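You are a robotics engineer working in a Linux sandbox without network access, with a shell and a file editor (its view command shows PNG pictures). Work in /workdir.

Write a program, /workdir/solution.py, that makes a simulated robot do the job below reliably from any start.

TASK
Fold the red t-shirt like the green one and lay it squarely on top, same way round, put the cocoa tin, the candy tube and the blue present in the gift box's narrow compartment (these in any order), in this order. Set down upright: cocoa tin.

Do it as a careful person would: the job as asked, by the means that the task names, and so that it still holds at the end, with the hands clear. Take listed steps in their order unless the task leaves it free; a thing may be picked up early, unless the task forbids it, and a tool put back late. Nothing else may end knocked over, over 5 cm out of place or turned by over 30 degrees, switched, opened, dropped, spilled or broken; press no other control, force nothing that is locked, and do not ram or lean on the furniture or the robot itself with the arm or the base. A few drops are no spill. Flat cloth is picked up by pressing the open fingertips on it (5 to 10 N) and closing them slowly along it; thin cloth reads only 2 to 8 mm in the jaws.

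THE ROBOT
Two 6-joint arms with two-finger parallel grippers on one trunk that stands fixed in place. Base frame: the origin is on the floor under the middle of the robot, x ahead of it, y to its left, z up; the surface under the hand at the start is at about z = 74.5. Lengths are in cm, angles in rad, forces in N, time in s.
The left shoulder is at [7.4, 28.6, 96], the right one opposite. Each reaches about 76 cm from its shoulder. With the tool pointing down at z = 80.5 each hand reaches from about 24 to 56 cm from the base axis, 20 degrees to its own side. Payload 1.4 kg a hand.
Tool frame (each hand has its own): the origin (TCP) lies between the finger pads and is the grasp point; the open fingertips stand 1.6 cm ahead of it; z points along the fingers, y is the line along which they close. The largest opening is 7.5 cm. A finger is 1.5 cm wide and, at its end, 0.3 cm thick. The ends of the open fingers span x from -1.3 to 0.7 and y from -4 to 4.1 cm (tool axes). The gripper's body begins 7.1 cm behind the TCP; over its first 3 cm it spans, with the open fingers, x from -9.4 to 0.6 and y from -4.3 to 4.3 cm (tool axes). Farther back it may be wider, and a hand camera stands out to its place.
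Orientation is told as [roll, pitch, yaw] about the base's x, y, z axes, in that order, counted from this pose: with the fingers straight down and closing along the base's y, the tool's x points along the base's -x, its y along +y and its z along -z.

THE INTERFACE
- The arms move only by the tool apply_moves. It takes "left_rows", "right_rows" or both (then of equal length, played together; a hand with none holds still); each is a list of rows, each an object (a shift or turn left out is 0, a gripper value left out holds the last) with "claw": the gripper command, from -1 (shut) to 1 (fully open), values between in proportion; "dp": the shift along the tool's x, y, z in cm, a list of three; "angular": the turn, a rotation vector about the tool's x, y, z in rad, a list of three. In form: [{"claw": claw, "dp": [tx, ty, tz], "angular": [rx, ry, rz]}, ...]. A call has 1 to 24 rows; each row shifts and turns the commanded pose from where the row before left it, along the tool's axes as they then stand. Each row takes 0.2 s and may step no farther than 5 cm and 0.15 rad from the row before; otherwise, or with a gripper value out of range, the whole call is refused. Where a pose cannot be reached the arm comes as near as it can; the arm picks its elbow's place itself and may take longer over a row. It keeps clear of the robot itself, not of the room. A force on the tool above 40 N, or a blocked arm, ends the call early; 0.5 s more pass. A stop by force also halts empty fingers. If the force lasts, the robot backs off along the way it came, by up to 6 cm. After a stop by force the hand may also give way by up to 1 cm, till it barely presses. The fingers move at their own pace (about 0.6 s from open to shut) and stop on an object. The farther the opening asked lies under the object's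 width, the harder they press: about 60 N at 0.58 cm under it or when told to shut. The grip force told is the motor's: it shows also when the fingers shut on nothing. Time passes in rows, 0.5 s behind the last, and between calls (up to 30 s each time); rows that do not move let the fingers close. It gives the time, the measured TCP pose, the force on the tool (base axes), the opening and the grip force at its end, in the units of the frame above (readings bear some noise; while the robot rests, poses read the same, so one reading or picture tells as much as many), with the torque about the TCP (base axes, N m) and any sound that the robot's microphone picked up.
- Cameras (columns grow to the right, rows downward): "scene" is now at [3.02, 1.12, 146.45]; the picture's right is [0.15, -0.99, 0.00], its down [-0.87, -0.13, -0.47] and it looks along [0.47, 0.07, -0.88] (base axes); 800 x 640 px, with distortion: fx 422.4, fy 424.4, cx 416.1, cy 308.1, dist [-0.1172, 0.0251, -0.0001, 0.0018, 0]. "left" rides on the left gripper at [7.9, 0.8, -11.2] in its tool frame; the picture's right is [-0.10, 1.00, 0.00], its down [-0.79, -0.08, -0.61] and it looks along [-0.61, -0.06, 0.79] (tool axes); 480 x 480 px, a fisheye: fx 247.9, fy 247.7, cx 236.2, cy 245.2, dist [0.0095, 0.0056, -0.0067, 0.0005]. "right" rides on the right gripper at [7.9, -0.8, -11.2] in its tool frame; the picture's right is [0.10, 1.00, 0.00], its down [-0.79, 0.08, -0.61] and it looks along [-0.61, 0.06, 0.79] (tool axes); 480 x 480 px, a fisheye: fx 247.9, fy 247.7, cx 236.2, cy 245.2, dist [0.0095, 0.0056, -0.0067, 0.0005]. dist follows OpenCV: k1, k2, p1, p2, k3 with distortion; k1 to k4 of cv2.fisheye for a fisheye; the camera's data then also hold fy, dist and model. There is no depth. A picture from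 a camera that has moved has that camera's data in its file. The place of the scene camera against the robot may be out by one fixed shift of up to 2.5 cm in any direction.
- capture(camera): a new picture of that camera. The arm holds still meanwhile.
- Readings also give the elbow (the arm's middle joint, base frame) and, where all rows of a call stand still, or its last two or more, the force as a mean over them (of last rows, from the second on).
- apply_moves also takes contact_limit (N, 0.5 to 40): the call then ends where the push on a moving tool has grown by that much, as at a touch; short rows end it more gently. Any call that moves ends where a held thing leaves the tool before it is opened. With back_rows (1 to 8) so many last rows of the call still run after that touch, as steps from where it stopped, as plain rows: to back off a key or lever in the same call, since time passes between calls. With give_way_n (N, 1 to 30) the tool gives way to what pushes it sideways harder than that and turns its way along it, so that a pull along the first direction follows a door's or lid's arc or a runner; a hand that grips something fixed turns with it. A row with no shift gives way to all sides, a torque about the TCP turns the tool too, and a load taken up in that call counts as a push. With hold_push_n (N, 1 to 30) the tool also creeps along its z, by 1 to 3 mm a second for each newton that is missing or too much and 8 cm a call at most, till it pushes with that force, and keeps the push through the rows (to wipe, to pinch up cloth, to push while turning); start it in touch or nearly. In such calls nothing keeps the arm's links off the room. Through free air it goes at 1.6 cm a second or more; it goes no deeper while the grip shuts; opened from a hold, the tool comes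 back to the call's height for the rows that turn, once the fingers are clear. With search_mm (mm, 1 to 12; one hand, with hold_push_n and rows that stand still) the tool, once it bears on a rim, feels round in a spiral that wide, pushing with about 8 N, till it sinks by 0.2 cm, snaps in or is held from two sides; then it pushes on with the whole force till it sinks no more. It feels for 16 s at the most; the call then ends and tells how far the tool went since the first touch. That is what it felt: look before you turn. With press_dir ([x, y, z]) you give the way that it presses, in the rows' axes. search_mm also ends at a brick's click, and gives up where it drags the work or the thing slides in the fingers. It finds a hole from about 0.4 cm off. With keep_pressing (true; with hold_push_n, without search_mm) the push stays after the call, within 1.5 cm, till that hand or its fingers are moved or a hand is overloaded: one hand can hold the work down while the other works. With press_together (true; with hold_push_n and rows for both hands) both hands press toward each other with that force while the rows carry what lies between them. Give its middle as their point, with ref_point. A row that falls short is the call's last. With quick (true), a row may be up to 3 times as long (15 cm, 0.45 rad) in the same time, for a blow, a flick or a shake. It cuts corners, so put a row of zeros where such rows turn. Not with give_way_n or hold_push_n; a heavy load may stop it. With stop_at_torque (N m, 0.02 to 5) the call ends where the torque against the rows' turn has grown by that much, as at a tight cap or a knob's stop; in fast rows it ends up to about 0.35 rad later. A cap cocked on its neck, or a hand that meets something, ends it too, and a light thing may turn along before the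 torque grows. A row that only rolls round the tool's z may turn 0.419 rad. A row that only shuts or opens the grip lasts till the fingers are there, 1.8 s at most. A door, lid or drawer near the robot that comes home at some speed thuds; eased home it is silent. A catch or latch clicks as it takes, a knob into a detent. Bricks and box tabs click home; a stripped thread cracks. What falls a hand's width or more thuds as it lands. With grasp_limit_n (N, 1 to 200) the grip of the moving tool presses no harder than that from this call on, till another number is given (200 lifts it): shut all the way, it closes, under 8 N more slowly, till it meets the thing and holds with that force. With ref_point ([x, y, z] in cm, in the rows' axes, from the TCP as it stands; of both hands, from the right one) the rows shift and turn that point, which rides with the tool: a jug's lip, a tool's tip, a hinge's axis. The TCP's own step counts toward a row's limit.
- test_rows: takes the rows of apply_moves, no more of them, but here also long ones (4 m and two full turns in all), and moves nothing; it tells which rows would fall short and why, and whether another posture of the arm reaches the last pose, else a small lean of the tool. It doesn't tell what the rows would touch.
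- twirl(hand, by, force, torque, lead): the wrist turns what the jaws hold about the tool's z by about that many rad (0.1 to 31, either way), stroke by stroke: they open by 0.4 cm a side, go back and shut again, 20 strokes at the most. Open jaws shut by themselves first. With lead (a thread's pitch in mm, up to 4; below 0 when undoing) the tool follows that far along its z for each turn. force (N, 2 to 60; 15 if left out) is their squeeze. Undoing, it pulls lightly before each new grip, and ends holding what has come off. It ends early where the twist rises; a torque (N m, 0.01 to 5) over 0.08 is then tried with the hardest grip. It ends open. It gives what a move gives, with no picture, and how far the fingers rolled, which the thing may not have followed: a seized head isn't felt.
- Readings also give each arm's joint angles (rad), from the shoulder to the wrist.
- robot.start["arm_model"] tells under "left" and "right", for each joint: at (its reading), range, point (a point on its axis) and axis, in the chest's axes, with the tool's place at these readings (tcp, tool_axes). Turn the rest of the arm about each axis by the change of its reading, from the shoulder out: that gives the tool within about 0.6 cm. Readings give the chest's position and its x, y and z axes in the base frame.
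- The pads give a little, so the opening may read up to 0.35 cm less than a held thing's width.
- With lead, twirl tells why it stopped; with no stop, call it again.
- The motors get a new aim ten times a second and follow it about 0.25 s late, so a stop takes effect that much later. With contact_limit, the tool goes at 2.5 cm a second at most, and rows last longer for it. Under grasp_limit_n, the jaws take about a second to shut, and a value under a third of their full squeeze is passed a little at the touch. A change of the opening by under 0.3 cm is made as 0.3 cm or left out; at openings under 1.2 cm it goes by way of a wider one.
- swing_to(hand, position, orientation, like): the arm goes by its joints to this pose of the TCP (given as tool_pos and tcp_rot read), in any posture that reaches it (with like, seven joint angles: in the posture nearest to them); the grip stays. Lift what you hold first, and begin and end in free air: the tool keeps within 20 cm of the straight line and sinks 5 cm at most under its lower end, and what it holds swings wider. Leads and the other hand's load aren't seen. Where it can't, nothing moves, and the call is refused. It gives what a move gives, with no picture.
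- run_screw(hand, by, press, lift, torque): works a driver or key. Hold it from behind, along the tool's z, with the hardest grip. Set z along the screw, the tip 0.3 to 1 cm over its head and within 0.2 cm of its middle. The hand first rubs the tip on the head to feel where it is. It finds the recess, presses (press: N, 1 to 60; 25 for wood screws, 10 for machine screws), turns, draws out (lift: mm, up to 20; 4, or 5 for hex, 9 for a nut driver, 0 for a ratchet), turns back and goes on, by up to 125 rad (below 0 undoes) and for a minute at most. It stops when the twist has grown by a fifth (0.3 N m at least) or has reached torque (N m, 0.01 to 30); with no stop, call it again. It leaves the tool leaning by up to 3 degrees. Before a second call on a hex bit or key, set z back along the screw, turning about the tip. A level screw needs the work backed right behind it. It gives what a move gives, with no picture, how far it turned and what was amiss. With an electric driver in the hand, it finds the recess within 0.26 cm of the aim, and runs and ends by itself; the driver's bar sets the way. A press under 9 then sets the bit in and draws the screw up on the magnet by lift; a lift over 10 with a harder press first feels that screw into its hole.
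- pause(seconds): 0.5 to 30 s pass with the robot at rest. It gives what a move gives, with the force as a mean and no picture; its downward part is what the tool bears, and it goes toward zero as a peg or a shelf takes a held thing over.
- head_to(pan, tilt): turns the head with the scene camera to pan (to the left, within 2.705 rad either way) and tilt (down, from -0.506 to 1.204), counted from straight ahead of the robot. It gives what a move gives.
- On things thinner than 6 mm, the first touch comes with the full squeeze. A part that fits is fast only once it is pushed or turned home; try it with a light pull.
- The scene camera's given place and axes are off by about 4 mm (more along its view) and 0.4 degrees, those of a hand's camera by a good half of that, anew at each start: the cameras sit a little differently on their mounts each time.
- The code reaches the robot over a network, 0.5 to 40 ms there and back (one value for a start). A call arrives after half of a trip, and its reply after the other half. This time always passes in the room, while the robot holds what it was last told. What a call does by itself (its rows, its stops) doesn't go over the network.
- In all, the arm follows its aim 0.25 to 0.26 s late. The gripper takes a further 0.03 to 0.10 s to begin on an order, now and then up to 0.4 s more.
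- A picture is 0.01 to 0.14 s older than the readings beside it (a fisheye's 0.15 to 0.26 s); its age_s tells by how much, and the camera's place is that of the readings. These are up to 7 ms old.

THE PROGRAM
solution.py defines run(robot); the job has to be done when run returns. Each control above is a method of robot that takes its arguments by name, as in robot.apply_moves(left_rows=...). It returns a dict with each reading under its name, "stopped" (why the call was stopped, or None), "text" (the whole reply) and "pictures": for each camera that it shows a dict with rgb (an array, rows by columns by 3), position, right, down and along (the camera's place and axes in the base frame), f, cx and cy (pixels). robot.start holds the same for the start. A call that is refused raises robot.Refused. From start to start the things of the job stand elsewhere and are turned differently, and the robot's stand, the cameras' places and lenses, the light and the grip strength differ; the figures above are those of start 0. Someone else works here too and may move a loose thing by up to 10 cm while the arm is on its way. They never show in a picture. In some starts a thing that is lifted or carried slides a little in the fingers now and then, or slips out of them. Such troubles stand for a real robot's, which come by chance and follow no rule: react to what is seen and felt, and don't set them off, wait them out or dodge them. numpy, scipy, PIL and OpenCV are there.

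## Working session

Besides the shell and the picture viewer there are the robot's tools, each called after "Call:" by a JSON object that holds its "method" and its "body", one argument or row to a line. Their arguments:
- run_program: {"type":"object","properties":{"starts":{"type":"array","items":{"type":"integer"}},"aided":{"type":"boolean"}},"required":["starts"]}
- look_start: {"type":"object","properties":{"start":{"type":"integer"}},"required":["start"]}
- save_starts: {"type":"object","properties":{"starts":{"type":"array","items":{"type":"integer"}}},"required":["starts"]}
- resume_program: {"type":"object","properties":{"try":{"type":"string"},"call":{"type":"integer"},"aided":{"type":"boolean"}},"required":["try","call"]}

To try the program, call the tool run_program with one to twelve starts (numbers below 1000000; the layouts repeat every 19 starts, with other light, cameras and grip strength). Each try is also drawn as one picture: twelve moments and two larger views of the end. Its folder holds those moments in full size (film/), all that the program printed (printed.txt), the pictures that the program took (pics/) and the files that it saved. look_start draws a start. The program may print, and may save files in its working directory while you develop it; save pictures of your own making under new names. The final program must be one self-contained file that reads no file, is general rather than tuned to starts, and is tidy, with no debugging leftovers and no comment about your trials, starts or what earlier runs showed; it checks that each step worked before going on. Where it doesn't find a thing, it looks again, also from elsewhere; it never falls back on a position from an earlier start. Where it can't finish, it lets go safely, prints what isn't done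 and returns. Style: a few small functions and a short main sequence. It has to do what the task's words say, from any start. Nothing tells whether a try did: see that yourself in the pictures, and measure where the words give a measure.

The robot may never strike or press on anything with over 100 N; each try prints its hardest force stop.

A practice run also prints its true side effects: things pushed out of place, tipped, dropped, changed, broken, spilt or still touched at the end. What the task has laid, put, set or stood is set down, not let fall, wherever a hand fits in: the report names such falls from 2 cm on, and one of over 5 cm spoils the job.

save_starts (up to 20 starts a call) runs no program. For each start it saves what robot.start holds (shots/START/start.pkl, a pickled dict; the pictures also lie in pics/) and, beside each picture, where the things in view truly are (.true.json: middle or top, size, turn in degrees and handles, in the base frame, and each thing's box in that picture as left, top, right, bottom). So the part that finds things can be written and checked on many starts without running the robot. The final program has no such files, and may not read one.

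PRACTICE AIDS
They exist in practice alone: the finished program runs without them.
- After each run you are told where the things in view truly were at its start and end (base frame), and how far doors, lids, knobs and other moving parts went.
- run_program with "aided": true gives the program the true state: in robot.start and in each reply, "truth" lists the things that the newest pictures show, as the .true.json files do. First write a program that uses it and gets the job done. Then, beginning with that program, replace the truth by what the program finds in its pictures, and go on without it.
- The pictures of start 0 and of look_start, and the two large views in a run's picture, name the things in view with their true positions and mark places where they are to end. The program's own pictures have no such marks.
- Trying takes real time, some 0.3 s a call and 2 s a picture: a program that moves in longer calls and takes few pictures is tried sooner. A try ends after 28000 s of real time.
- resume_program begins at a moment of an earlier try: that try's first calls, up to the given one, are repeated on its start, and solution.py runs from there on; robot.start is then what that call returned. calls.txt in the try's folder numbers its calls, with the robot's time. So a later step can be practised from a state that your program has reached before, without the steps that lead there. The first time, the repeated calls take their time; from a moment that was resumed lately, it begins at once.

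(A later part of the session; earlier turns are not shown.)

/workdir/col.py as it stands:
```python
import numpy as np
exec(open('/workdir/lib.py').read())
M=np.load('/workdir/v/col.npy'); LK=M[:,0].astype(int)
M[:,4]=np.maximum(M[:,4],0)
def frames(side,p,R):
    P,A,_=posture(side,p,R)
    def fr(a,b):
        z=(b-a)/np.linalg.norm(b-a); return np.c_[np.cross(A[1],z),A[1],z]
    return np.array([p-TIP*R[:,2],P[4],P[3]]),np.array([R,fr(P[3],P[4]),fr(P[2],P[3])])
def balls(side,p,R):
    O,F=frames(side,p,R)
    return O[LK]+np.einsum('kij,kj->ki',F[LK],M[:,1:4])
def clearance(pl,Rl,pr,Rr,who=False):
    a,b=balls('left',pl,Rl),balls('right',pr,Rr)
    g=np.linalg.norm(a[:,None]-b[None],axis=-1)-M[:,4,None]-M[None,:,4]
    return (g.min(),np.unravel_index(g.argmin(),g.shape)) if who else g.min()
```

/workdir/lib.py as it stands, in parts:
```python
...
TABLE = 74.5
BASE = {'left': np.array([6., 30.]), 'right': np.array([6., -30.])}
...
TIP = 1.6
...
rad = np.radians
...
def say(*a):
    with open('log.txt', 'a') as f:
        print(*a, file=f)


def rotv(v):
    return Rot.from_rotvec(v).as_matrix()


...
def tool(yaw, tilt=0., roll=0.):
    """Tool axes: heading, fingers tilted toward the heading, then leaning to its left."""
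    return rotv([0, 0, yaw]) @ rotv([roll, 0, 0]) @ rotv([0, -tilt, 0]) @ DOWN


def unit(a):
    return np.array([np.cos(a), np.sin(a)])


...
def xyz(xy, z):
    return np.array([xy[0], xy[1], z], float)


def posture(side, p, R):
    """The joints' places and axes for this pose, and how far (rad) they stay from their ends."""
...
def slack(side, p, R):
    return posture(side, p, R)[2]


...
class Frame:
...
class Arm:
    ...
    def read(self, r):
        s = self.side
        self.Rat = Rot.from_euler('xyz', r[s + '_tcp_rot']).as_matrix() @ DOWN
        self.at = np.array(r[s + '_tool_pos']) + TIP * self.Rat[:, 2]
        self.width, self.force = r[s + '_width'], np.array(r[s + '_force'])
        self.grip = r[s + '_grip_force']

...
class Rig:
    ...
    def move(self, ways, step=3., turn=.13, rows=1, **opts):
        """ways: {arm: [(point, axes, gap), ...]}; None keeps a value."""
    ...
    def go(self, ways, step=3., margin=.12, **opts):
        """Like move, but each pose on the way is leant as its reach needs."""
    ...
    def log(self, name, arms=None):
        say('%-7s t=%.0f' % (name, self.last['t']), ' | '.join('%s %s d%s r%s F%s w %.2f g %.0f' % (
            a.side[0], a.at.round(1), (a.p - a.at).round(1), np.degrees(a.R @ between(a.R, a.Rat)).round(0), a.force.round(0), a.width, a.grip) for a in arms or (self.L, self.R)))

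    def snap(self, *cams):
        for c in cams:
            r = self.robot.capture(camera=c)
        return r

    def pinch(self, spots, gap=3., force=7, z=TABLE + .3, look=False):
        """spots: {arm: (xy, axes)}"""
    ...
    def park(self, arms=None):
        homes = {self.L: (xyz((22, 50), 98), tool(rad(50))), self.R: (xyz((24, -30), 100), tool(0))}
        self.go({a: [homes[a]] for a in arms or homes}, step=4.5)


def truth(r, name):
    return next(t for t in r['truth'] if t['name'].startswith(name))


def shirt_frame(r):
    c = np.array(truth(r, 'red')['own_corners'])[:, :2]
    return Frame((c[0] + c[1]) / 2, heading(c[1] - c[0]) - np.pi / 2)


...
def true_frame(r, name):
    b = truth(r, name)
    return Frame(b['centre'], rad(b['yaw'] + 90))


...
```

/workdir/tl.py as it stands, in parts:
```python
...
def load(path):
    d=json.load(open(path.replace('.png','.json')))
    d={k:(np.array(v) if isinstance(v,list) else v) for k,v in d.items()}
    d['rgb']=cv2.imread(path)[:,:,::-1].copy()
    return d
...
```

View /workdir/v/a.png

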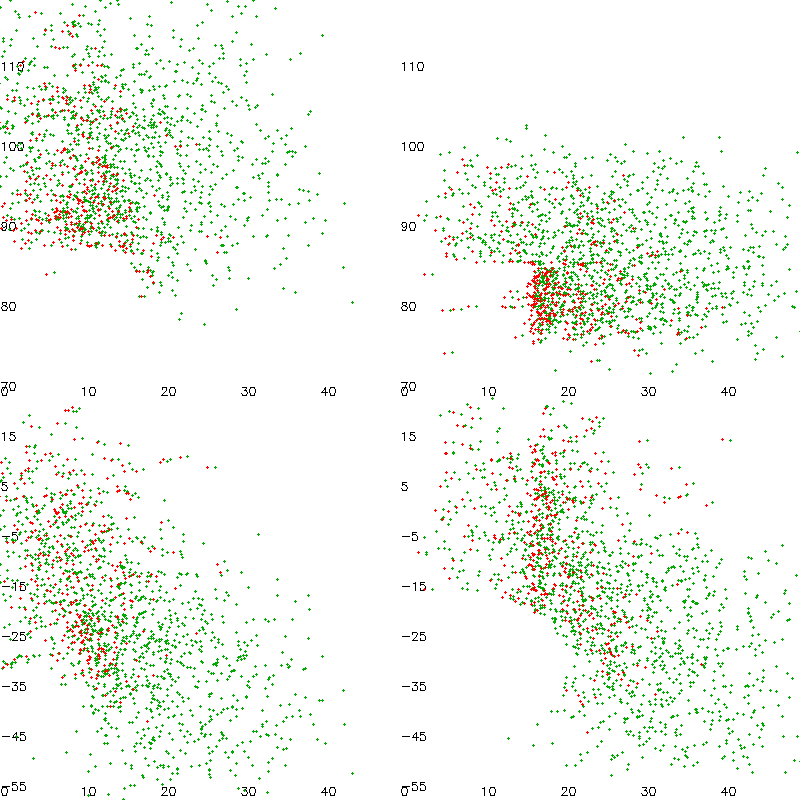

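```bash
cd /workdir; cat > des.py <<'E'
from col import *
from scipy.optimize import minimize
import json,glob
def layouts():
    out=[]
    for s in range(19):
        t=json.load(open(glob.glob(f'/workdir/shots/{s}/pics/*scene.true.json')[0]))
        t=t if isinstance(t,list) else t.get('things',t)
        r={'truth':t}
        out.append((shirt_frame(r),true_frame(r,'folded green')))
    return out
def body(side,p,R,floor):
    b=balls(side,p,R)[:18]; r=M[:18,4]+.5
    plat=np.hypot(np.maximum(b[:,0]-15.7,0),np.maximum(b[:,2]-85.5,0))-r
    base=np.hypot(np.linalg.norm(b[:,:2]-BASE[side],axis=1),np.maximum(b[:,2]-99,0))-6-r
    return min(plat.min(),base.min(),(b[5:,2]-r[5:]-floor-1).min())
def best(pl,pr,yaw,want,w,floor,x0=None):
    def parts(x):
        a,b=tool(yaw+x[0],x[1],x[2]),tool(yaw+x[3],x[4],x[5])
        return np.array([clearance(pl,a,pr,b),slack('left',pl,a),slack('right',pr,b),body('left',pl,a,floor),body('right',pr,b,floor)])
    need=np.array([2,.1,.1,1.5,1.5]); sc=np.array([1,10,10,1,1])
    f=lambda x:((x-rad(want))**2*w).sum()+3*((np.maximum(need-parts(x),0)*sc)**2).sum()
    rs=[minimize(f,x,method='Powell',options=dict(xtol=.01,ftol=.01)) for x in ([rad(want),rad([-20,20,-50,0,10,20])])]
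    r=min(rs,key=lambda r:r.fun)
    return np.degrees(r.x).round(0).astype(int),parts(r.x).round(1),round(r.fun,2)
if __name__=='__main__':
    Ls=layouts()
    print('pick')
    for y in (12,18,24):
      for yaw in (0,25):
        U=Frame((32,y),rad(yaw))
        print(y,yaw,*best(U(16,0,75),U(0,0,75),U.yaw,np.array([0,0,5,0,0,5]),np.array([2,1,5,2,1,5]),74.5))
    for s in (0,5,7,8,10,13,16,18):
        G=Ls[s][1]; print(s,G.o,np.degrees(G.yaw).round())
        for nm,v,h,ro,w in (('over',0,28,0,.3),('hinge',-7,17,0,.3),('end',7.5,2.5,-30,1)):
            print('   ',nm,*best(G(7,v,77+h),G(-9,v,77+h),G.yaw,np.array([0,0,ro,0,0,ro]),np.array([1,1,w,1,1,w]),77.5))
E
time python des.py
```

```text
pick
12 0 [ 0  7  5  0 10  5] [2.  0.7 0.7 8.8 4.2] 0.05
12 25 [ 1 14 11  1  4  3] [2.  0.7 0.4 8.8 6.8] 0.13
18 0 [ 1  7  5  0 10  5] [2.  0.8 0.1 8.8 4.2] 0.05
18 25 [-4  4  5  0  5 16] [1.9 0.7 0.1 8.4 7.2] 0.2
24 0 [ 0  0  5 -1 11 17] [2.2 0.6 0.1 7.9 3.7] 0.27
24 25 [  0   0   5 -15   8  22] [2.3 0.6 0.1 7.9 5.4] 0.62
0 [ 42.9 -13.9] 1.0
    over [ 11  20 -44   0   7  17] [ 6.1  0.1  0.1 31.5 21.5] 0.38
    hinge [ 23   5 -46   0   0   0] [ 2.7  0.1  0.3 18.6 16.2] 0.37
    end [  0   1 -32   0   0 -11] [2.  0.2 0.5 6.4 9.2] 0.11
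5 [ 41.6 -15. ] -11.0
    over [ 32   8 -49   0   5  15] [ 4.7  0.1  0.1 29.4 22.9] 0.58
    hinge [ 32   6 -46   0   0   2] [ 2.   0.1  0.3 18.7 15.4] 0.52
    end [  1   6 -41  -1   0  -2] [ 2.   0.1  0.7  5.2 10.1] 0.29
7 [ 35.8 -19.1] 3.0
    over [  8  12 -45  -2   9  17] [ 8.1  0.1  0.1 29.9 15.1] 0.3
    hinge [  8  12 -45   0   0   0] [ 3.5  0.1  0.3 19.6  8.8] 0.24
    end [  0   0 -29   4   5 -34] [2.  0.5 0.5 6.7 3.9] 0.02
8 [ 44.4 -18.1] 16.0
    over [  3  22 -47 -15   8  28] [ 8.6  0.1  0.1 30.9 19.2] 0.51
    hinge [  8   0 -60   0   0   0] [ 7.6  0.1  0.3 15.5 17.6] 0.35
    end [ -3   0 -30   0   0 -14] [2.1 0.3 0.7 6.5 8.9] 0.08
10 [ 30.1 -10.2] 0.0
    over [  0   7 -31   0   0  18] [ 6.   0.1  0.1 29.1 19. ] 0.13
    hinge [  0   0 -32   0   0   0] [ 3.8  0.1  0.3 20.7 10.6] 0.09
    end [  0   0 -30   0   8 -27] [2.  1.1 0.3 6.5 4.3] 0.03
13 [39.5 -7.3] -2.0
    over [ 31   7 -33  -1   0  20] [ 2.8  0.1  0.1 32.4 24.4] 0.46
    hinge [ 11   4 -37   0   0   0] [ 2.5  0.1  0.3 20.2 17.1] 0.17
    end [ -3   1 -30   0   5  -7] [2.  0.6 0.6 6.6 7.9] 0.17
16 [ 47.9 -20.2] -14.0
    over [  0  26 -88  -1   6  19] [ 9.1  0.1  0.1 21.3 24.2] 0.97
    hinge [  0  37 -76   0   0   0] [ 5.5  0.1  0.3 13.4 19. ] 0.93
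    end [ 28   8 -47   0   0   1] [2.  0.1 0.6 4.3 9.8] 0.65
18 [ 49.9 -20. ] 6.0
    over [ 10   3 -80  -4  17   0] [12.   0.1  0.1 22.8 22.5] 0.71
    hinge [ 25   0 -82   0   0   2] [ 8.8  0.1  0.2 11.3 21.3] 0.8
    end [ 24   0 -38   0   9  -8] [ 2.   0.1  0.8  5.1 10.9] 0.36
real	0m24.465s
user	0m24.473s
sys	0m0.068s
```

```bash
cd /workdir && cat > lib2.py <<'E'

from scipy.optimize import least_squares
# The hand and arm as balls: link (0 hand, 1 wrist, 2 forearm), place in that link, radius.
BALLS = np.array([
    [0, 0, 0, 0, .5], [0, -1.5, 0, -3, 1], [0, -3, 0, -5.3, 1], [0, -1, 3, -8.5, .5], [0, -1, -3, -8.5, .5],
    [0, -9.2, 4.8, -8.2, 0], [0, -9.2, -4.8, -8.2, 0], [0, -8.6, 0, -8.5, .8], [0, -4.4, 0, -12, 3.], [0, 9.1, 0, -13, 1.], [0, 3, 0, -12, .3],
    [0, -4.4, 0, -15.8, 3.2], [0, -5.6, 0, -22.6, 2.4],
    [1, -2.1, 0, .7, 3.1], [1, 2.8, 0, 2.6, 1.6], [1, -6.8, 0, -.2, 3.6], [1, 0, 0, -4.5, 3.2], [1, .6, 0, -8.4, 4.9],
    [2, 2.7, 0, 2.6, 4.2], [2, -1.1, 0, -6.6, 3.8], [2, 1, 0, -12, 3], [2, 1.5, 0, -18, 3], [2, 0, 0, -24, 5]])


def outline(side, p, R):
    places, axes, room = posture(side, p, R)
    origins, frames = [p - TIP * R[:, 2]], [R]
    for k in (4, 3):
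        z = places[k] - places[k - 1]
        z /= np.linalg.norm(z)
        origins.append(places[k])
        frames.append(np.c_[np.cross(axes[1], z), axes[1], z])
    link = BALLS[:, 0].astype(int)
    return np.array(origins)[link] + np.einsum('kij,kj->ki', np.array(frames)[link], BALLS[:, 1:4]), room


def shortfalls(poses, floor):
    """How much (cm) these poses lack of a safe distance from all limits; poses: {side: (point, axes)}."""
    r, lack, shapes = BALLS[:, 4], [], []
    for side, (p, R) in poses.items():
        b, room = outline(side, p, R)
        shapes.append(b)
        platform = np.hypot(np.maximum(b[:, 0] - 16, 0), np.maximum(b[:, 2] - 86, 0)) - r
        foot = np.hypot(np.linalg.norm(b[:, :2] - BASE[side], axis=1), np.maximum(b[:, 2] - 99, 0)) - r - 6.5
        lack += [20 * (.12 - room), 1.5 - platform.min(), 1.5 - foot[:18].min(), floor + 2.5 - (b[3:, 2] - r[3:]).min()]
    if len(shapes) == 2:
        lack += list(2.2 - (np.linalg.norm(shapes[0][:, None] - shapes[1], axis=-1) - r - r[:, None]).min(1))
    return np.maximum(lack, 0)


def orient(wishes, floor, before=None, weights=(1, 1, 1)):
    """The axes nearest to the wishes {side: (point, [yaw, tilt, roll])} that the arms can take together."""
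    wish = np.concatenate([w for _, w in wishes.values()])
    w = np.tile(weights, len(wishes))

    def poses(x):
        return {s: (p, tool(*x[3 * i:3 * i + 3])) for i, (s, (p, _)) in enumerate(wishes.items())}

    def cost(x):
        return np.r_[w * (x - wish), 0 if before is None else 1.5 * (x - before), 2 * shortfalls(poses(x), floor)]
    x = least_squares(cost, wish if before is None else before, diff_step=None, ftol=1e-3, xtol=1e-3).x
    return x, poses(x), shortfalls(poses(x), floor).max()


def carry(g, keys, x, floor, step=2.5):
    """keys: [({arm: (point, angles)}, weights)], from the first, where the hands are."""
    ways = {a: [] for a in keys[0][0]}
    for (k0, w0), (k1, w1) in zip(keys, keys[1:]):
        n = int(np.ceil(max(np.linalg.norm(k1[a][0] - k0[a][0]) for a in ways) / step))
        for t in np.arange(1, n + 1) / n:
            mix = lambda a, b: (1 - t) * np.array(a) + t * np.array(b)
            x, poses, lack = orient({a.side: (mix(k0[a][0], k1[a][0]), mix(k0[a][1], k1[a][1])) for a in ways}, floor, x, mix(w0, w1))
            for a in ways:
                ways[a].append(poses[a.side])
            if lack > .5:
                say('lack', round(lack, 1), np.degrees(x).round())
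    say('angles', np.degrees(x).round())
    g.move(ways, step=step * 1.01)
    return x
E
cat > exp6.py <<'E'

def lay(g, U, G, tipv=0., hinge=(-7.5, 17)):
    L, R = g.L, g.R
    A = {L: 40., R: 24.5}
    mid = 33.3
    on = lambda v, z, roll=0: {a: (U(A[a], v, z), [U.yaw, 0, rad(roll)]) for a in (L, R)}
    over = lambda v, h, roll=0: {a: (G(A[a] - mid, v, 77 + h), [G.yaw, 0, rad(roll)]) for a in (L, R)}
    x, poses, lack = orient({a.side: w for a, w in on(-8.8, 76, 5).items()}, TABLE, weights=(1.4, 1, 2.2))
    say('pick', np.degrees(x).round(), lack)
    g.go({L: [(U(A[L], -8.8, 84), poses['left'][1])], R: [(xyz((28, -8), 90), tool(rad(10), rad(10)))]}, step=4.5)
    g.go({R: [(U(A[R] - 1, -12, 81), poses['right'][1])]}, step=4.5)
    g.pinch({a: (poses[a.side][0][:2], poses[a.side][1]) for a in (L, R)}, gap=6., z=TABLE + .5, look=True)
    free = (1, 1, .5)
    x = carry(g, [(on(-8.8, 77.5, 5), (1.4, 1, 2.2)), (on(-6, 92), free)], x, TABLE)
    g.log('lifted'); g.snap('scene', 'right')
    x = carry(g, [(on(-6, 92), free), (on(-4, 108), free), (over(tipv + 4, 33), free)], x, 77.5)
    g.log('over'); g.snap('scene', 'right')
    x = carry(g, [(over(tipv + 4, 33), free), (over(tipv + 3, 30), free), (over(*hinge), free)], x, 77.5, 1.5)
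    g.log('hinge'); g.snap('scene', 'right')
    x = carry(g, [(over(*hinge), free), (over(-1, 13, -10), free), (over(4.5, 7.5, -25), (1, 1, 1)), (over(7.5, 3, -30), (1, 1, 1))], x, 77.5, 1.5)
    g.log('laid'); g.snap('scene', 'right')
    g.move({a: [(None, None, 3.)] for a in (L, R)})
    g.move({a: [(a.p + xyz(G.v * 2.5, 1.5), a.R), (a.p + xyz(G.v * 3, 6), a.R)] for a in (L, R)}, step=1.5)
    g.park([L]); g.park([R])
    return g.snap('scene')

def run(robot):
    g = Rig(robot)
    U = Frame((6.49, 26.06), rad(2.6)); G = Frame((42.9, -13.9), rad(1))
    g.park([g.R])
    say(truth(lay(g, U, G), 'red'))
E
cat lib.py lib2.py exp6.py > solution.py
cat > fake.py <<'E'
# dry run of solution.py against an ideal robot (no physics), to catch errors
import sys,pickle,json,glob,numpy as np
from scipy.spatial.transform import Rotation as Rot
import importlib.util
sp=importlib.util.spec_from_file_location('sol','/workdir/solution.py'); sol=importlib.util.module_from_spec(sp); sp.loader.exec_module(sol)
class Fake:
    class Refused(Exception): pass
    def __init__(s,n):
        s.start=pickle.load(open(f'/workdir/shots/{n}/start.pkl','rb'))
        t=json.load(open(glob.glob(f'/workdir/shots/{n}/pics/*scene.true.json')[0])); s.start['truth']=t if isinstance(t,list) else t.get('things',t)
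        s.r=dict(s.start)
    def apply_moves(s,**k):
        for side in ('left','right'):
            for row in k.get(side+'_rows',[]):
                R=Rot.from_euler('xyz',s.r[side+'_tcp_rot']).as_matrix()@sol.DOWN
                assert np.linalg.norm(row['dp'])<=5 and np.linalg.norm(row['angular'])<=.15,row
                s.r[side+'_tool_pos']=np.array(s.r[side+'_tool_pos'])+R@row['dp']
                s.r[side+'_tcp_rot']=Rot.from_matrix(R@sol.rotv(row['angular'])@sol.DOWN).as_euler('xyz')
                s.r[side+'_width']=max((row['claw']+1)*3.75,.3)
        s.r['t']+=.5+.2*max(len(k.get(x+'_rows',[])) for x in ('left','right'))
        return dict(s.r)
    def capture(s,camera): return dict(s.start)
    def __getattr__(s,n): return lambda **k: dict(s.r)
import os; os.chdir('/tmp')
for n in sys.argv[1:]:
    open('log.txt','w'); sol.run(Fake(int(n))); print(''.join(l[:150].rstrip()+'\n' for l in open('log.txt') if l.split()[0] in ('lack','pick','angles')))
E
time python fake.py 0
```

```text
pick [ 3. -4.  3.  1. 12.  8.] 0.0032776743213682735
angles [20. -1. -3.  5. 13. 25.]
angles [  9.  14. -52.  -3.   9.  30.]
angles [  9.  11. -51.   1.   1.  15.]
angles [  1.   1. -36.  -0.   4.  -9.]

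real	0m1.941s
user	0m1.902s
sys	0m0.117s
```

Call:
{"method": "resume_program", "body": {
  "try": "006_start0",
  "call": 27,
  "aided": true
}}

```text
start 0: the program crashed; ended at 83 s after 14 calls; force stops 0; side effects: eve tee is still touched; picture: runs/011_start0/film.png
truly, at the start (base frame, cm): red t-shirt middle [45.0, 32.1, 74.7], its own corners (two of the hem, then the upper outer ends) [[21.6, 15.8, 74.7], [22.1, 49.1, 74.7], [56.9, 57.1, 74.8], [56.1, 6.7, 74.8]], the middle of its top edge [65.3, 31.8, 74.7], 100% lying open; cocoa tin middle [37.2, -37.6, 77.5], turned -13.0 degrees; gift box's narrow compartment top [61.1, -13.6, 74.9], turned -89.0 degrees; candy tube middle [28.7, -40.2, 78.2], turned 169.0 degrees; blue present middle [52.3, -39.6, 76.3], turned -17.0 degrees; folded green t-shirt middle [42.9, -13.9, 75.9], turned -89.0 degrees; flat gift box middle [47.8, -13.8, 76.0], turned -89.0 degrees
truly, at the end (base frame, cm): red t-shirt middle [41.0, 24.1, 87.9], its own corners (two of the hem, then the upper outer ends) [[48.9, 24.5, 98.7], [46.2, 30.3, 77.9], [46.4, 37.4, 74.6], [39.5, 26.1, 89.6]], the middle of its top edge [50.1, 25.3, 93.2], 18% lying open; gift box's narrow compartment top [61.1, -13.6, 74.9], turned -89.0 degrees; folded green t-shirt middle [42.9, -13.9, 75.9], turned -89.0 degrees; flat gift box middle [47.8, -13.8, 76.0], turned -89.0 degrees
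Traceback (most recent call last):
  File "solution.py", line 335, in run
    say(truth(lay(g, U, G), 'red'))
              ~~~^^^^^^^^^
  File "solution.py", line 320, in lay
    x = carry(g, [(on(-6, 92), free), (on(-4, 108), free), (over(tipv + 4, 33), free)], x, 77.5)
  File "solution.py", line 303, in carry
    g.move(ways, step=step * 1.01)
    ~~~~~~^^^^^^^^^^^^^^^^^^^^^^^^
  File "solution.py", line 162, in move
    raise Trouble(r['stopped'] or short[0])
<run_path>.Trouble: right hand out of reach, approached as far as the arm can: row 6 (row 6: the arm would meet the other arm; short by 0.4 cm and 0.017 rad)
```

```bash
cd /workdir && cat > crop.py <<'E'
import sys,cv2,numpy as np
# crop.py out cols width files...   scene pictures are cut to the table, hand pictures kept whole
out,cols,w=sys.argv[1],int(sys.argv[2]),int(sys.argv[3]); h=int(w*.65); ims=[]
for f in sys.argv[4:]:
    im=cv2.imread(f)
    if 'scene' in f: im=im[125:450,200:700]
    else: im=im[40:352]
    im=cv2.resize(im,(w,h),interpolation=cv2.INTER_CUBIC); im=np.clip(255*(im/255.)**.75*1.1,0,255).astype('uint8')
    p=f.split('/'); cv2.putText(im,p[1][:3]+'_'+p[1][9:]+'/'+p[-1][:-4],(3,14),0,0.5,(255,255,255),1); ims.append(im)
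rows=[np.hstack(ims[i:i+cols]) for i in range(0,len(ims),cols)]
cv2.imwrite(out,np.vstack([np.pad(r,((0,0),(0,cols*w-r.shape[1]),(0,0))) for r in rows]))
E
R=$(ls -d runs/*_start0 | tail -1); cat $R/log.txt; python crop.py v/a.png 3 450 $(ls $R/pics/*.png | tail -n +2)
```

```text
pick [ 3. -4.  3.  1. 12.  8.] 0.0032776743213682735
hover   t=68 l [47.2 19.6 77.2] d[-0.5 -1.  -1.5] r[ 1. -1.  2.] F[0. 1. 1.] w 5.98 g 0 | r [31.  18.7 77.3] d[ 0.9 -0.5 -1.9] r[ 1. -0.  1.] F[-0. -0.  2.] w 5.99 g 0
down    t=70 l [47.1 19.6 75. ] d[-0.6 -0.9 -2. ] r[ 0. -1.  1.] F[ 1. -0.  4.] w 5.98 g 0 | r [30.8 18.4 75.5] d[ 0.1 -2.4 -3.7] r[ 5. -2.  1.] F[-2. -3.  7.] w 5.99 g 0
shut    t=76 l [47.  19.8 75. ] d[-0.4 -1.2 -2. ] r[ 1. -1.  1.] F[-0. -0.  7.] w 0.80 g 56 | r [30.9 19.  75.8] d[-0.  -3.  -4.1] r[ 7. -2.  1.] F[-1. -3.  9.] w 0.71 g 26
raised  t=78 l [46.3 20.1 76.2] d[ 0.5 -1.   1.3] r[2. 2. 1.] F[-1. -1. -1.] w 0.80 g 56 | r [30.7 18.7 76.6] d[ 0.7 -0.3  0.9] r[1. 0. 1.] F[ 1. -1. -1.] w 0.69 g 24
angles [20. -1. -3.  5. 13. 25.]
lifted  t=80 l [46.5 22.2 91.1] d[ 0.2 -0.3  0.9] r[ 1.  1. -1.] F[-2.  1. -2.] w 0.78 g 54 | r [30.9 21.2 90.6] d[ 0.4 -0.   1.4] r[-1. -0. -1.] F[-0. -2. -2.] w 0.67 g 24
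angles [  9.  14. -52.  -3.   9.  30.]
TROUBLE t=83 l [46.5 23.  98.2] d[0. 0. 0.] r[0. 0. 0.] F[ 2. -0.  0.] w 0.78 g 54 | r [30.5 21.6 96.4] d[0. 0. 0.] r[0. 0. 0.] F[ 2.  2. -0.] w 0.66 g 23
```

View /workdir/v/a.png

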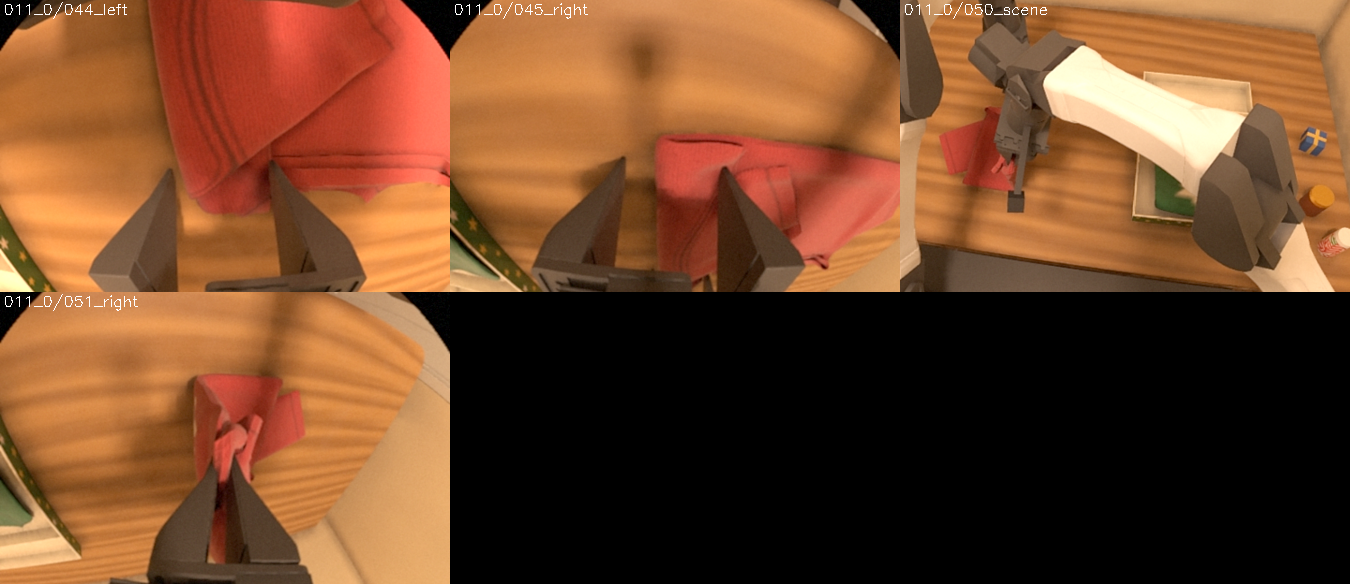

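```bash
cd /workdir && cat > exp5.py <<'E'
import pickle, re
def probe(g, poses):
    keep = {a: (a.p, a.R, a.gap) for a in poses}
    rows = {a.side + '_rows': [a.row(p, R, 0.) for p, R in poses[a]] for a in poses}
    for a in poses:
        a.p, a.R, a.gap = keep[a]
    return g.robot.test_rows(**rows)

def run(robot):
    g = Rig(robot); L, R = g.L, g.R
    rng = np.random.default_rng(int(abs(robot.start['left_tool_pos'][1]) * 1000))
    g.go({L: [(xyz((40, 20), 92), tool(0, rad(20)), 0.)], R: [(xyz((22, -34), 97), tool(rad(10), rad(0)), 0.)]}, step=4.5)
    out = []
    for n in range(45):
        while True:
            c = np.array([rng.uniform(40, 56), rng.uniform(-15, 28), rng.uniform(84, 110)])
            RL = tool(rad(rng.uniform(-30, 40)), rad(rng.uniform(-15, 35)), rad(rng.uniform(-80, 15)))
            if slack('left', c, RL) > .1:
                break
        try:
            g.go({L: [(c, RL)]}, step=4.9)
        except Trouble:
            continue
        c, RL, cmd = L.at, L.Rat, (L.p, L.R)
        m = 0
        while m < 30:
            RR = tool(rad(rng.uniform(-35, 45)), rad(rng.uniform(-15, 40)), rad(rng.uniform(-35, 55)))
            d = xyz(-unit(rad(rng.uniform(-30, 35))), rng.normal() * .1)
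            d /= np.linalg.norm(d)
            ds = [k for k in np.arange(28, 4, -1.)]
            ok = [slack('right', c + k * d, RR) > .05 and not shortfalls({'right': (c + k * d, RR)}, 0)[1:3].any() for k in ds]
            if not all(ok[6:20]):
                m += .02
                continue
            m += 1
            ds = [k for k, o in zip(ds, ok) if o]
            r = probe(g, {R: [(c + k * d, RR) for k in ds]})
            out.append((c, RL, RR, d, ds, r['text'], cmd))
    pickle.dump(out, open('probes.pkl', 'wb'))
E
cat lib.py lib2.py exp5.py > solution.py
```

```text
(no output)
```

Call:
{"method": "run_program", "body": {
  "starts": [0,2,3],
  "aided": true
}}

```text
start 0: the program ran to its end; ended at 139 s after 1316 calls; force stops 0; side effects: none; picture: runs/012_start0/film.png
truly, at the start (base frame, cm): red t-shirt middle [45.0, 32.1, 74.7], its own corners (two of the hem, then the upper outer ends) [[21.6, 15.8, 74.7], [22.1, 49.1, 74.7], [56.9, 57.1, 74.8], [56.1, 6.7, 74.8]], the middle of its top edge [65.3, 31.8, 74.7], 100% lying open; cocoa tin middle [37.2, -37.6, 77.5], turned -13.0 degrees; gift box's narrow compartment top [61.1, -13.6, 74.9], turned -89.0 degrees; candy tube middle [28.7, -40.2, 78.2], turned 169.0 degrees; blue present middle [52.3, -39.6, 76.3], turned -17.0 degrees; folded green t-shirt middle [42.9, -13.9, 75.9], turned -89.0 degrees; flat gift box middle [47.8, -13.8, 76.0], turned -89.0 degrees
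truly, at the end (base frame, cm): red t-shirt middle [45.0, 32.1, 74.7], its own corners (two of the hem, then the upper outer ends) [[21.6, 15.8, 74.7], [22.1, 49.1, 74.7], [56.9, 57.1, 74.8], [56.1, 6.7, 74.8]], the middle of its top edge [65.3, 31.8, 74.7], 100% lying open; cocoa tin middle [37.2, -37.6, 77.5], turned -13.0 degrees; gift box's narrow compartment top [61.1, -13.6, 74.9], turned -89.0 degrees; candy tube middle [28.7, -40.2, 78.2], turned 169.0 degrees; blue present middle [52.3, -39.6, 76.3], turned -17.0 degrees; folded green t-shirt middle [42.9, -13.9, 75.9], turned -89.0 degrees; flat gift box middle [47.8, -13.8, 76.0], turned -89.0 degrees

start 2: the program ran to its end; ended at 145 s after 1318 calls; force stops 0; side effects: none; picture: runs/012_start2/film.png
truly, at the start (base frame, cm): red t-shirt middle [47.9, 26.8, 74.7], its own corners (two of the hem, then the upper outer ends) [[25.9, 8.7, 74.7], [23.7, 42.0, 74.7], [57.7, 52.8, 74.8], [61.0, 2.4, 74.8]], the middle of its top edge [68.1, 28.1, 74.7], 100% lying open; cocoa tin middle [24.4, -34.9, 77.5], turned 16.0 degrees; gift box's narrow compartment top [62.3, -16.7, 74.9], turned -92.0 degrees; candy tube middle [46.5, -33.8, 78.2], turned -74.0 degrees; blue present middle [40.3, -40.6, 76.3], turned -173.0 degrees; folded green t-shirt middle [44.1, -16.1, 75.9], turned -93.0 degrees; flat gift box middle [49.0, -16.2, 76.0], turned -92.0 degrees
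truly, at the end (base frame, cm): red t-shirt middle [47.9, 26.8, 74.7], its own corners (two of the hem, then the upper outer ends) [[25.9, 8.7, 74.7], [23.7, 42.0, 74.7], [57.7, 52.8, 74.8], [61.0, 2.4, 74.8]], the middle of its top edge [68.1, 28.1, 74.7], 100% lying open; cocoa tin middle [24.4, -34.9, 77.5], turned 16.0 degrees; gift box's narrow compartment top [62.3, -16.7, 74.9], turned -92.0 degrees; candy tube middle [46.5, -33.8, 78.2], turned -74.0 degrees; blue present middle [40.3, -40.6, 76.3], turned -173.0 degrees; folded green t-shirt middle [44.1, -16.1, 75.9], turned -93.0 degrees; flat gift box middle [49.0, -16.2, 76.0], turned -92.0 degrees

start 3: the program ran to its end; ended at 153 s after 1333 calls; force stops 0; side effects: none; picture: runs/012_start3/film.png
truly, at the start (base frame, cm): red t-shirt middle [54.9, 36.4, 74.7], its own corners (two of the hem, then the upper outer ends) [[33.8, 17.2, 74.7], [30.0, 50.3, 74.7], [63.5, 62.7, 74.8], [69.2, 12.6, 74.8]], the middle of its top edge [75.1, 38.7, 74.7], 100% lying open; cocoa tin middle [51.3, -30.1, 77.5], turned 14.0 degrees; gift box's narrow compartment top [59.5, -9.4, 74.9], turned -91.0 degrees; candy tube middle [27.5, -27.6, 78.2], turned -157.0 degrees; blue present middle [37.7, -34.1, 76.3], turned -26.0 degrees; folded green t-shirt middle [41.4, -9.1, 75.9], turned -91.0 degrees; flat gift box middle [46.3, -9.2, 76.0], turned -91.0 degrees
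truly, at the end (base frame, cm): red t-shirt middle [54.9, 36.4, 74.7], its own corners (two of the hem, then the upper outer ends) [[33.8, 17.2, 74.7], [30.0, 50.3, 74.7], [63.5, 62.7, 74.8], [69.2, 12.6, 74.8]], the middle of its top edge [75.1, 38.7, 74.7], 100% lying open; cocoa tin middle [51.3, -30.1, 77.5], turned 14.0 degrees; gift box's narrow compartment top [59.5, -9.4, 74.9], turned -91.0 degrees; candy tube middle [27.5, -27.6, 78.2], turned -157.0 degrees; blue present middle [37.7, -34.1, 76.3], turned -26.0 degrees; folded green t-shirt middle [41.4, -9.1, 75.9], turned -91.0 degrees; flat gift box middle [46.3, -9.2, 76.0], turned -91.0 degrees
```

```bash
cd /workdir && cat > fitcol3.py <<'E'
import pickle,re,sys,glob,numpy as np
from scipy.optimize import minimize
exec(open('lib.py').read()); exec(open('lib2.py').read())
use_cmd=int(sys.argv[1])
S=[]
for f in glob.glob('runs/010_*/probes.pkl')*(1-use_cmd)+glob.glob('runs/012_*/probes.pkl'):
  for e in pickle.load(open(f,'rb')):
    c,RL,RR,d,ds,t=e[:6]; cl=c
    if use_cmd: cl,RL=e[6]
    m=re.search(r'row ([\d, ]+) \(row \d+: (.*?); short by ([\d.]+)',t)
    if not m:
        for i in (len(ds)-1,len(ds)-6): S.append((cl,RL,c+ds[i]*d,RR,0))
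    elif 'other arm' in m.group(2) and int(m.group(1).split(',')[0])>1:
        k=int(m.group(1).split(',')[0])-1
        S.append((cl,RL,c+(ds[k]+min(float(m.group(3)),1)*.5+.2)*d,RR,1))
y=np.array([s[4] for s in S]); print(len(y),y.sum())
def frames(side,p,R):
    P,A,_=posture(side,p,R)
    def fr(a,b):
        z=(b-a)/np.linalg.norm(b-a); return np.c_[np.cross(A[1],z),A[1],z]
    return np.array([p-TIP*R[:,2],P[4],P[3]]),np.array([R,fr(P[3],P[4]),fr(P[2],P[3])])
def prep(side,i):
    F=[frames(side,s[i],s[i+1]) for s in S]
    return np.array([f[0] for f in F]),np.array([f[1] for f in F])
OL,FL=prep('left',0);OR,FR=prep('right',2)
init=np.vstack([BALLS,[[2,3,0,-4,3],[2,4,0,-9,3],[2,4,0,-15,3],[2,-3,0,-2,3],[1,-6,2,-2,2],[1,-6,-2,-2,2],[2,0,3,0,3],[2,0,-3,0,3]]])
lk=init[:,0].astype(int); x0=init[:,1:].ravel(); K=len(lk)
oL,fL,oR,fR=[a[:,lk].astype(np.float32) for a in (OL,FL,OR,FR)]
def gap(x):
    h=x.reshape(K,4).astype(np.float32); r=h[:,3]
    a=oL+np.einsum('nkij,kj->nki',fL,h[:,:3]); b=oR+np.einsum('nkij,kj->nki',fR,h[:,:3])
    v=a[:,:,None]-b[:,None]; n=np.sqrt((v*v).sum(-1))
    return n-r[:,None]-r[None],v/n[...,None]
def loss(x,T):
    g,v=gap(x); m=g.min((1,2)); w=np.exp(-(g-m[:,None,None])/T); s=w.sum((1,2)); sm=m-T*np.log(s); w/=s[:,None,None]
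    e=np.where(y,sm,np.minimum(sm,0)); 
    w*=(2*e)[:,None,None].astype(np.float32)
    gr=-(w.sum((0,2))+w.sum((0,1)))
    ga=np.einsum('nkl,nkli->nki',w,v); gb=-np.einsum('nkl,nkli->nli',w,v)
    gh=np.einsum('nki,nkij->kj',ga,fL)+np.einsum('nki,nkij->kj',gb,fR)
    return float((e*e).sum()+.1*((x-x0)**2).sum()),np.c_[gh,gr].ravel().astype(float)+.2*(x-x0)
x=x0.copy()
m=gap(x)[0].min((1,2)); print('init',np.percentile(m[y==1],[1,10,50,90,99,100]).round(1))
for T in (.5,.15,.03):
    x=minimize(loss,x,args=(T,),jac=True,method='L-BFGS-B',bounds=[(None,None),(None,None),(None,None),(0,None)]*K,options=dict(maxiter=100)).x
    m=gap(x)[0].min((1,2)); print(T,np.percentile(m[y==1],[1,10,50,90,99,100]).round(1),np.sort(m[y==0])[:3].round(1),flush=True)
g=gap(x)[0][y==1]; a=np.unravel_index(g.reshape(len(g),-1).argmin(1),(K,K)); cnt=np.bincount(np.r_[a[0],a[1]],minlength=K)
print(np.c_[lk,x.reshape(K,4),cnt].round(1).tolist())
np.save(f'v/col{use_cmd}.npy',np.c_[lk,x.reshape(K,4),cnt])
E
python fitcol3.py 0 > v/f0.txt & python fitcol3.py 1 > v/f1.txt; wait; cat v/f0.txt; head -5 v/f1.txt
```

```text
9261 945
init [-3.6 -2.  -0.6  0.4  3.4  8.2]
0.5 [-0.8 -0.2  0.3  0.9  1.5  2.4] [-1.1 -0.8 -0.7]
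0.15 [-1.1 -0.5  0.   0.5  1.1  2.4] [-1.2 -1.  -0.9]
0.03 [-1.1 -0.5  0.   0.5  1.1  2.4] [-1.2 -1.  -0.9]
[[0.0, 0.0, -0.0, 0.0, 0.5, 1.0], [0.0, -3.1, -0.3, -3.0, 0.9, 5.0], [0.0, -3.8, -2.4, -6.5, 0.6, 9.0], [0.0, -1.2, 5.4, -9.3, 0.3, 9.0], [0.0, -1.2, -5.5, -9.4, 0.5, 20.0], [0.0, -11.3, 4.6, -3.1, 0.3, 17.0], [0.0, -8.4, -5.1, -8.1, 0.6, 33.0], [0.0, -9.9, 1.0, -10.2, 0.4, 10.0], [0.0, -5.8, 0.6, -11.5, 0.9, 12.0], [0.0, 10.8, 0.2, -12.9, 0.6, 100.0], [0.0, 4.3, -0.3, -12.9, 0.6, 18.0], [0.0, -4.3, -0.1, -16.6, 3.3, 90.0], [0.0, -4.1, -0.0, -21.8, 1.4, 3.0], [1.0, -5.0, -1.2, 1.0, 2.2, 99.0], [1.0, 4.3, -1.9, 3.0, 0.5, 19.0], [1.0, -7.9, 1.0, 1.7, 1.4, 269.0], [1.0, 1.0, -2.5, -3.2, 1.9, 105.0], [1.0, 1.3, -1.7, -8.2, 3.3, 129.0], [2.0, 1.1, 1.5, 3.3, 3.2, 32.0], [2.0, -1.7, 0.2, -5.1, 4.6, 62.0], [2.0, -1.3, -0.5, -12.4, 3.0, 20.0], [2.0, 1.2, 0.1, -18.4, 2.5, 0.0], [2.0, -1.7, 2.7, -27.2, 10.9, 37.0], [2.0, 2.1, -0.7, -3.3, 2.2, 32.0], [2.0, 2.4, 0.3, -9.2, 0.9, 13.0], [2.0, 4.6, 1.8, -15.3, 0.9, 1.0], [2.0, -2.7, 0.1, -2.1, 2.7, 0.0], [1.0, -7.6, 3.2, -0.2, 1.2, 181.0], [1.0, -6.9, -1.1, -1.4, 2.6, 431.0], [2.0, 0.6, 3.0, 0.3, 2.9, 14.0], [2.0, 1.3, -3.0, 0.9, 2.3, 119.0]]
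6603 425
init [-3.8 -2.3 -0.7  0.3  6.1  7.4]
0.5 [-0.8 -0.1  0.3  0.8  1.1  2.5] [-0.8 -0.4 -0.4]
0.15 [-0.8 -0.3  0.   0.4  1.   2.5] [-0.9 -0.6 -0.4]
0.03 [-0.8 -0.3  0.   0.4  1.   2.4] [-0.9 -0.6 -0.4]
```

```bash
cd /workdir && python - <<'E'
s=open('fitcol3.py').read()
s=s.replace("return np.array([p-TIP*R[:,2],P[4],P[3]]),np.array([R,fr(P[3],P[4]),fr(P[2],P[3])])","return np.array([p-TIP*R[:,2],P[4],P[3],P[2]]),np.array([R,fr(P[3],P[4]),fr(P[2],P[3]),fr(P[1],P[2])])")
i=s.index('init=np.vstack'); j=s.index('\n',i)
s=s[:i]+"""init=np.array([[0,0,0,0,.5],[0,-3,0,-4,1],[0,-1.2,5,-9,.5],[0,-1.2,-5,-9,.5],[0,-9,4.8,-8,.6],[0,-9,-4.8,-8,.6],[0,-9,0,-9,1],[0,-4.4,0,-11.5,2],[0,10.5,0,-13,.8],[0,4.3,0,-13,.6],[0,-4.3,0,-16.6,3.3],
[1,-7.3,1.5,0,2.5],[1,-7.3,-1.5,0,2.5],[1,-4,0,1,2.8],[1,3,0,2,1.5],[1,0,0,-3.2,3.2],[1,1,0,-8,4.2],[2,0,0,-5,4.4],[2,0,0,-11,3.5],[2,0,0,-17,3.5],[2,0,0,-23,4.5],[3,0,0,0,4.5],[3,0,0,-7,4],[3,0,0,-14,4]])"""+s[j:]
s=s.replace(".1*((x-x0)**2)",".6*((x-x0)**2)").replace("+.2*(x-x0)","+1.2*(x-x0)")
open('fitcol3.py','w').write(s)
E
python fitcol3.py 0
```

```text
9261 945
init [-1.6 -0.9 -0.1  1.   3.   4.8]
0.5 [-0.8 -0.2  0.3  0.8  1.3  2.3] [-0.5 -0.5 -0.4]
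0.15 [-1.  -0.5  0.1  0.5  1.   2. ] [-0.8 -0.6 -0.6]
0.03 [-1.  -0.5  0.   0.5  1.   1.9] [-0.8 -0.6 -0.6]
[[0.0, 0.1, -0.1, 0.0, 0.4, 0.0], [0.0, -3.6, 0.6, -3.8, 0.9, 8.0], [0.0, -1.3, 5.6, -8.6, 0.2, 14.0], [0.0, -2.3, -5.6, -9.1, 0.4, 19.0], [0.0, -9.0, 4.6, -9.3, 0.4, 25.0], [0.0, -8.6, -4.9, -8.4, 0.4, 23.0], [0.0, -10.1, 0.9, -9.6, 0.5, 12.0], [0.0, -5.2, -0.7, -11.1, 1.0, 16.0], [0.0, 10.0, 0.6, -12.5, 0.6, 97.0], [0.0, 5.4, -0.6, -11.9, 0.9, 38.0], [0.0, -4.6, 0.1, -16.2, 3.6, 109.0], [1.0, -7.4, 1.4, 0.5, 2.2, 336.0], [1.0, -6.9, -0.9, -1.9, 2.5, 250.0], [1.0, -6.8, -0.5, 0.9, 2.8, 359.0], [1.0, 2.8, -0.7, 3.0, 1.3, 21.0], [1.0, -0.8, 0.3, -3.5, 4.3, 88.0], [1.0, 0.0, -0.7, -6.6, 4.4, 266.0], [2.0, -0.5, 0.1, -4.0, 4.3, 136.0], [2.0, -1.6, -0.6, -10.1, 3.1, 34.0], [2.0, -0.7, 0.2, -17.5, 2.7, 1.0], [2.0, -1.7, -1.9, -22.3, 6.0, 23.0], [3.0, -0.0, -0.0, 0.0, 4.5, 0.0], [3.0, 1.0, -0.2, -7.3, 4.5, 7.0], [3.0, 0.6, -0.6, -15.8, 4.5, 8.0]]
```

```bash
cd /workdir && python - <<'E'
s=open('lib2.py').read()
i=s.index('# The hand'); j=s.index('def outline')
s=s[:i]+'''# An arm as balls: link (0 hand, 1 wrist, 2 forearm, 3 upper arm), place in that link, radius.
BALLS = np.array([
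    [0, 0, 0, 0, .5], [0, -3.6, 0, -3.8, 1.2], [0, -1.5, 5.6, -9, .4], [0, -1.5, -5.6, -9, .4], [0, -9, 4.8, -9, .5],
    [0, -9, -4.8, -9, .5], [0, -9.6, 0, -9.6, .8], [0, -4.6, 0, -11.3, 1.8], [0, 10, 0, -12.5, 1], [0, 5.4, 0, -12, 1],
    [0, -4.6, 0, -16.2, 3.6], [1, -7.1, 0, 0, 3.5], [1, 2.8, 0, 3, 1.5], [1, -.8, 0, -3.5, 4.3], [1, 0, 0, -6.6, 4.7],
    [2, -.5, 0, -4, 4.3], [2, -1.5, 0, -10, 3.4], [2, -1, 0, -17, 3.2], [2, -1.5, 0, -22.5, 6], [3, 1, 0, -7, 4.5],
    [3, .5, 0, -16, 4.5]])


'''+s[j:]
s=s.replace("for k in (4, 3):","for k in (4, 3, 2):").replace("foot[:18]","foot[:15]").replace("b[3:, 2] - r[3:]","b[2:, 2] - r[2:]").replace("2.2 - (np","2.5 - (np")
open('lib2.py','w').write(s)
s=open('exp6.py').read()
s=s.replace("(on(-6, 92), free)], x, TABLE)","(on(-8, 90), free)], x, TABLE)").replace("[(on(-6, 92), free), (on(-4, 108), free),","[(on(-8, 90), free), (on(-15, 106), free),")
open('exp6.py','w').write(s)
E
cat lib.py lib2.py exp6.py > solution.py; python fake.py 0
```

```text
pick [ 0. -7.  1. -1. 14. 10.] 0.6981545832689462
lack 0.9 [ 2. -6.  1. -0. 14. 11.]
lack 1.1 [ 4. -4.  0.  1. 13. 11.]
lack 1.0 [ 5. -1.  0.  1. 11. 12.]
lack 0.9 [ 7. -0. -1.  1. 10. 14.]
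lack 0.9 [14. -2. -6.  9. 11. 15.]
lack 0.9 [20. -2. -6.  8. 10. 17.]
angles [20. -2. -6.  8. 10. 17.]
lack 0.9 [21. -2. -7.  8. 11. 18.]
lack 0.9 [21. -1. -8.  8. 11. 18.]
lack 1.2 [ 33.  -4. -13.  -2.  13.  16.]
angles [ 10.  13. -52.  -3.  10.  28.]
angles [  9.  11. -51.   1.   1.  13.]
angles [ -2.  -1. -39.  -6.  -1.  -9.]
```

Call:
{"method": "resume_program", "body": {
  "try": "006_start0",
  "call": 27,
  "aided": true
}}

```text
start 0: the program ran to its end; ended at 103 s after 27 calls; force stops 0; side effects: none; picture: runs/013_start0/film.png
truly, at the start (base frame, cm): red t-shirt middle [45.0, 32.1, 74.7], its own corners (two of the hem, then the upper outer ends) [[21.6, 15.8, 74.7], [22.1, 49.1, 74.7], [56.9, 57.1, 74.8], [56.1, 6.7, 74.8]], the middle of its top edge [65.3, 31.8, 74.7], 100% lying open; cocoa tin middle [37.2, -37.6, 77.5], turned -13.0 degrees; gift box's narrow compartment top [61.1, -13.6, 74.9], turned -89.0 degrees; candy tube middle [28.7, -40.2, 78.2], turned 169.0 degrees; blue present middle [52.3, -39.6, 76.3], turned -17.0 degrees; folded green t-shirt middle [42.9, -13.9, 75.9], turned -89.0 degrees; flat gift box middle [47.8, -13.8, 76.0], turned -89.0 degrees
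truly, at the end (base frame, cm): red t-shirt middle [41.6, -10.1, 78.3], its own corners (two of the hem, then the upper outer ends) [[52.4, -3.4, 76.3], [53.7, -12.5, 78.1], [44.8, -6.0, 77.1], [40.2, -7.3, 77.1]], the middle of its top edge [51.4, -12.0, 78.7], 27% lying open; cocoa tin middle [37.2, -37.6, 77.5], turned -13.0 degrees; gift box's narrow compartment top [61.1, -13.5, 74.9], turned -89.0 degrees; candy tube middle [28.7, -40.2, 78.2], turned 169.0 degrees; blue present middle [52.3, -39.6, 76.3], turned -17.0 degrees; folded green t-shirt middle [42.9, -13.9, 75.9], turned -89.0 degrees; flat gift box middle [47.8, -13.7, 76.0], turned -89.0 degrees
```

```bash
cd /workdir && R=$(ls -d runs/*_start0 | tail -1); tail -n +5 $R/log.txt; python crop.py v/a.png 3 450 $(ls $R/pics/*.png | tail -n +4)
```

```text
raised  t=77 l [46.2 20.2 75.8] d[ 0.7 -1.1  1.7] r[2. 2. 2.] F[ 0. -0. -2.] w 0.74 g 60 | r [30.8 18.6 76.3] d[ 0.6 -0.3  1.2] r[0. 0. 1.] F[ 1. -0. -1.] w 0.69 g 31
lack 0.9 [ 2. -6.  1. -0. 14. 11.]
lack 1.1 [ 4. -4.  0.  1. 13. 11.]
lack 1.0 [ 5. -1.  0.  1. 11. 12.]
lack 0.9 [ 7. -0. -1.  1. 10. 14.]
lack 0.9 [14. -2. -6.  9. 11. 15.]
lack 0.9 [20. -2. -6.  8. 10. 17.]
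angles [20. -2. -6.  8. 10. 17.]
lifted  t=80 l [46.2 20.9 87.8] d[ 0.6 -1.   2.2] r[ 3.  3. -1.] F[-1.  1. -2.] w 0.73 g 60 | r [30.7 19.3 87.8] d[ 0.6 -0.1  2.2] r[-2. -0. -1.] F[ 1.  1. -1.] w 0.67 g 32
lack 0.9 [21. -2. -7.  8. 11. 18.]
lack 0.9 [21. -1. -8.  8. 11. 18.]
lack 1.2 [ 33.  -4. -13.  -2.  13.  16.]
angles [ 10.  13. -52.  -3.  10.  28.]
over    t=86 l [ 49.6  -8.6 108.9] d[-0.1 -1.1  1.1] r[4. 2. 1.] F[-2.  1.  0.] w 0.69 g 60 | r [ 34.4  -9.9 109.7] d[-0.3 -0.2  0.3] r[-2. -0. -0.] F[4. 1. 2.] w 0.67 g 30
angles [  9.  11. -51.   1.   1.  13.]
hinge   t=90 l [ 49.9 -20.1  93.4] d[-0.1 -1.1  0.6] r[2. 2. 0.] F[ 0. -1.  2.] w 0.69 g 60 | r [ 34.5 -20.8  94.9] d[-0.3 -0.8 -0.9] r[ 1. -2.  0.] F[0. 2. 0.] w 0.67 g 31
angles [ -2.  -1. -39.  -6.  -1.  -9.]
laid    t=95 l [49.9 -5.7 80.9] d[-0.4 -0.6 -0.9] r[2. 0. 3.] F[-1.  0.  0.] w 0.69 g 60 | r [33.8 -6.1 80.5] d[ 0.2 -0.4 -0.5] r[ 2. -1.  1.] F[-3. -2. -0.] w 0.66 g 31
{'name': 'red t-shirt', 'centre': [41.6, -10.1, 78.3], 'corners': [[52.7, -1.9, 77.4], [31.9, -2.6, 78.5], [31.6, -18.0, 78.9], [53.4, -18.8, 77.9]], 'top_z': 81.0, 'own_corners': [[52.4, -3.4, 76.3], [53.7, -12.5, 78.1], [44.8, -6.0, 77.1], [40.2, -7.3, 77.1]], 'lies_open': 0.27, 'neck': [51.4, -12.0, 78.7]}
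```

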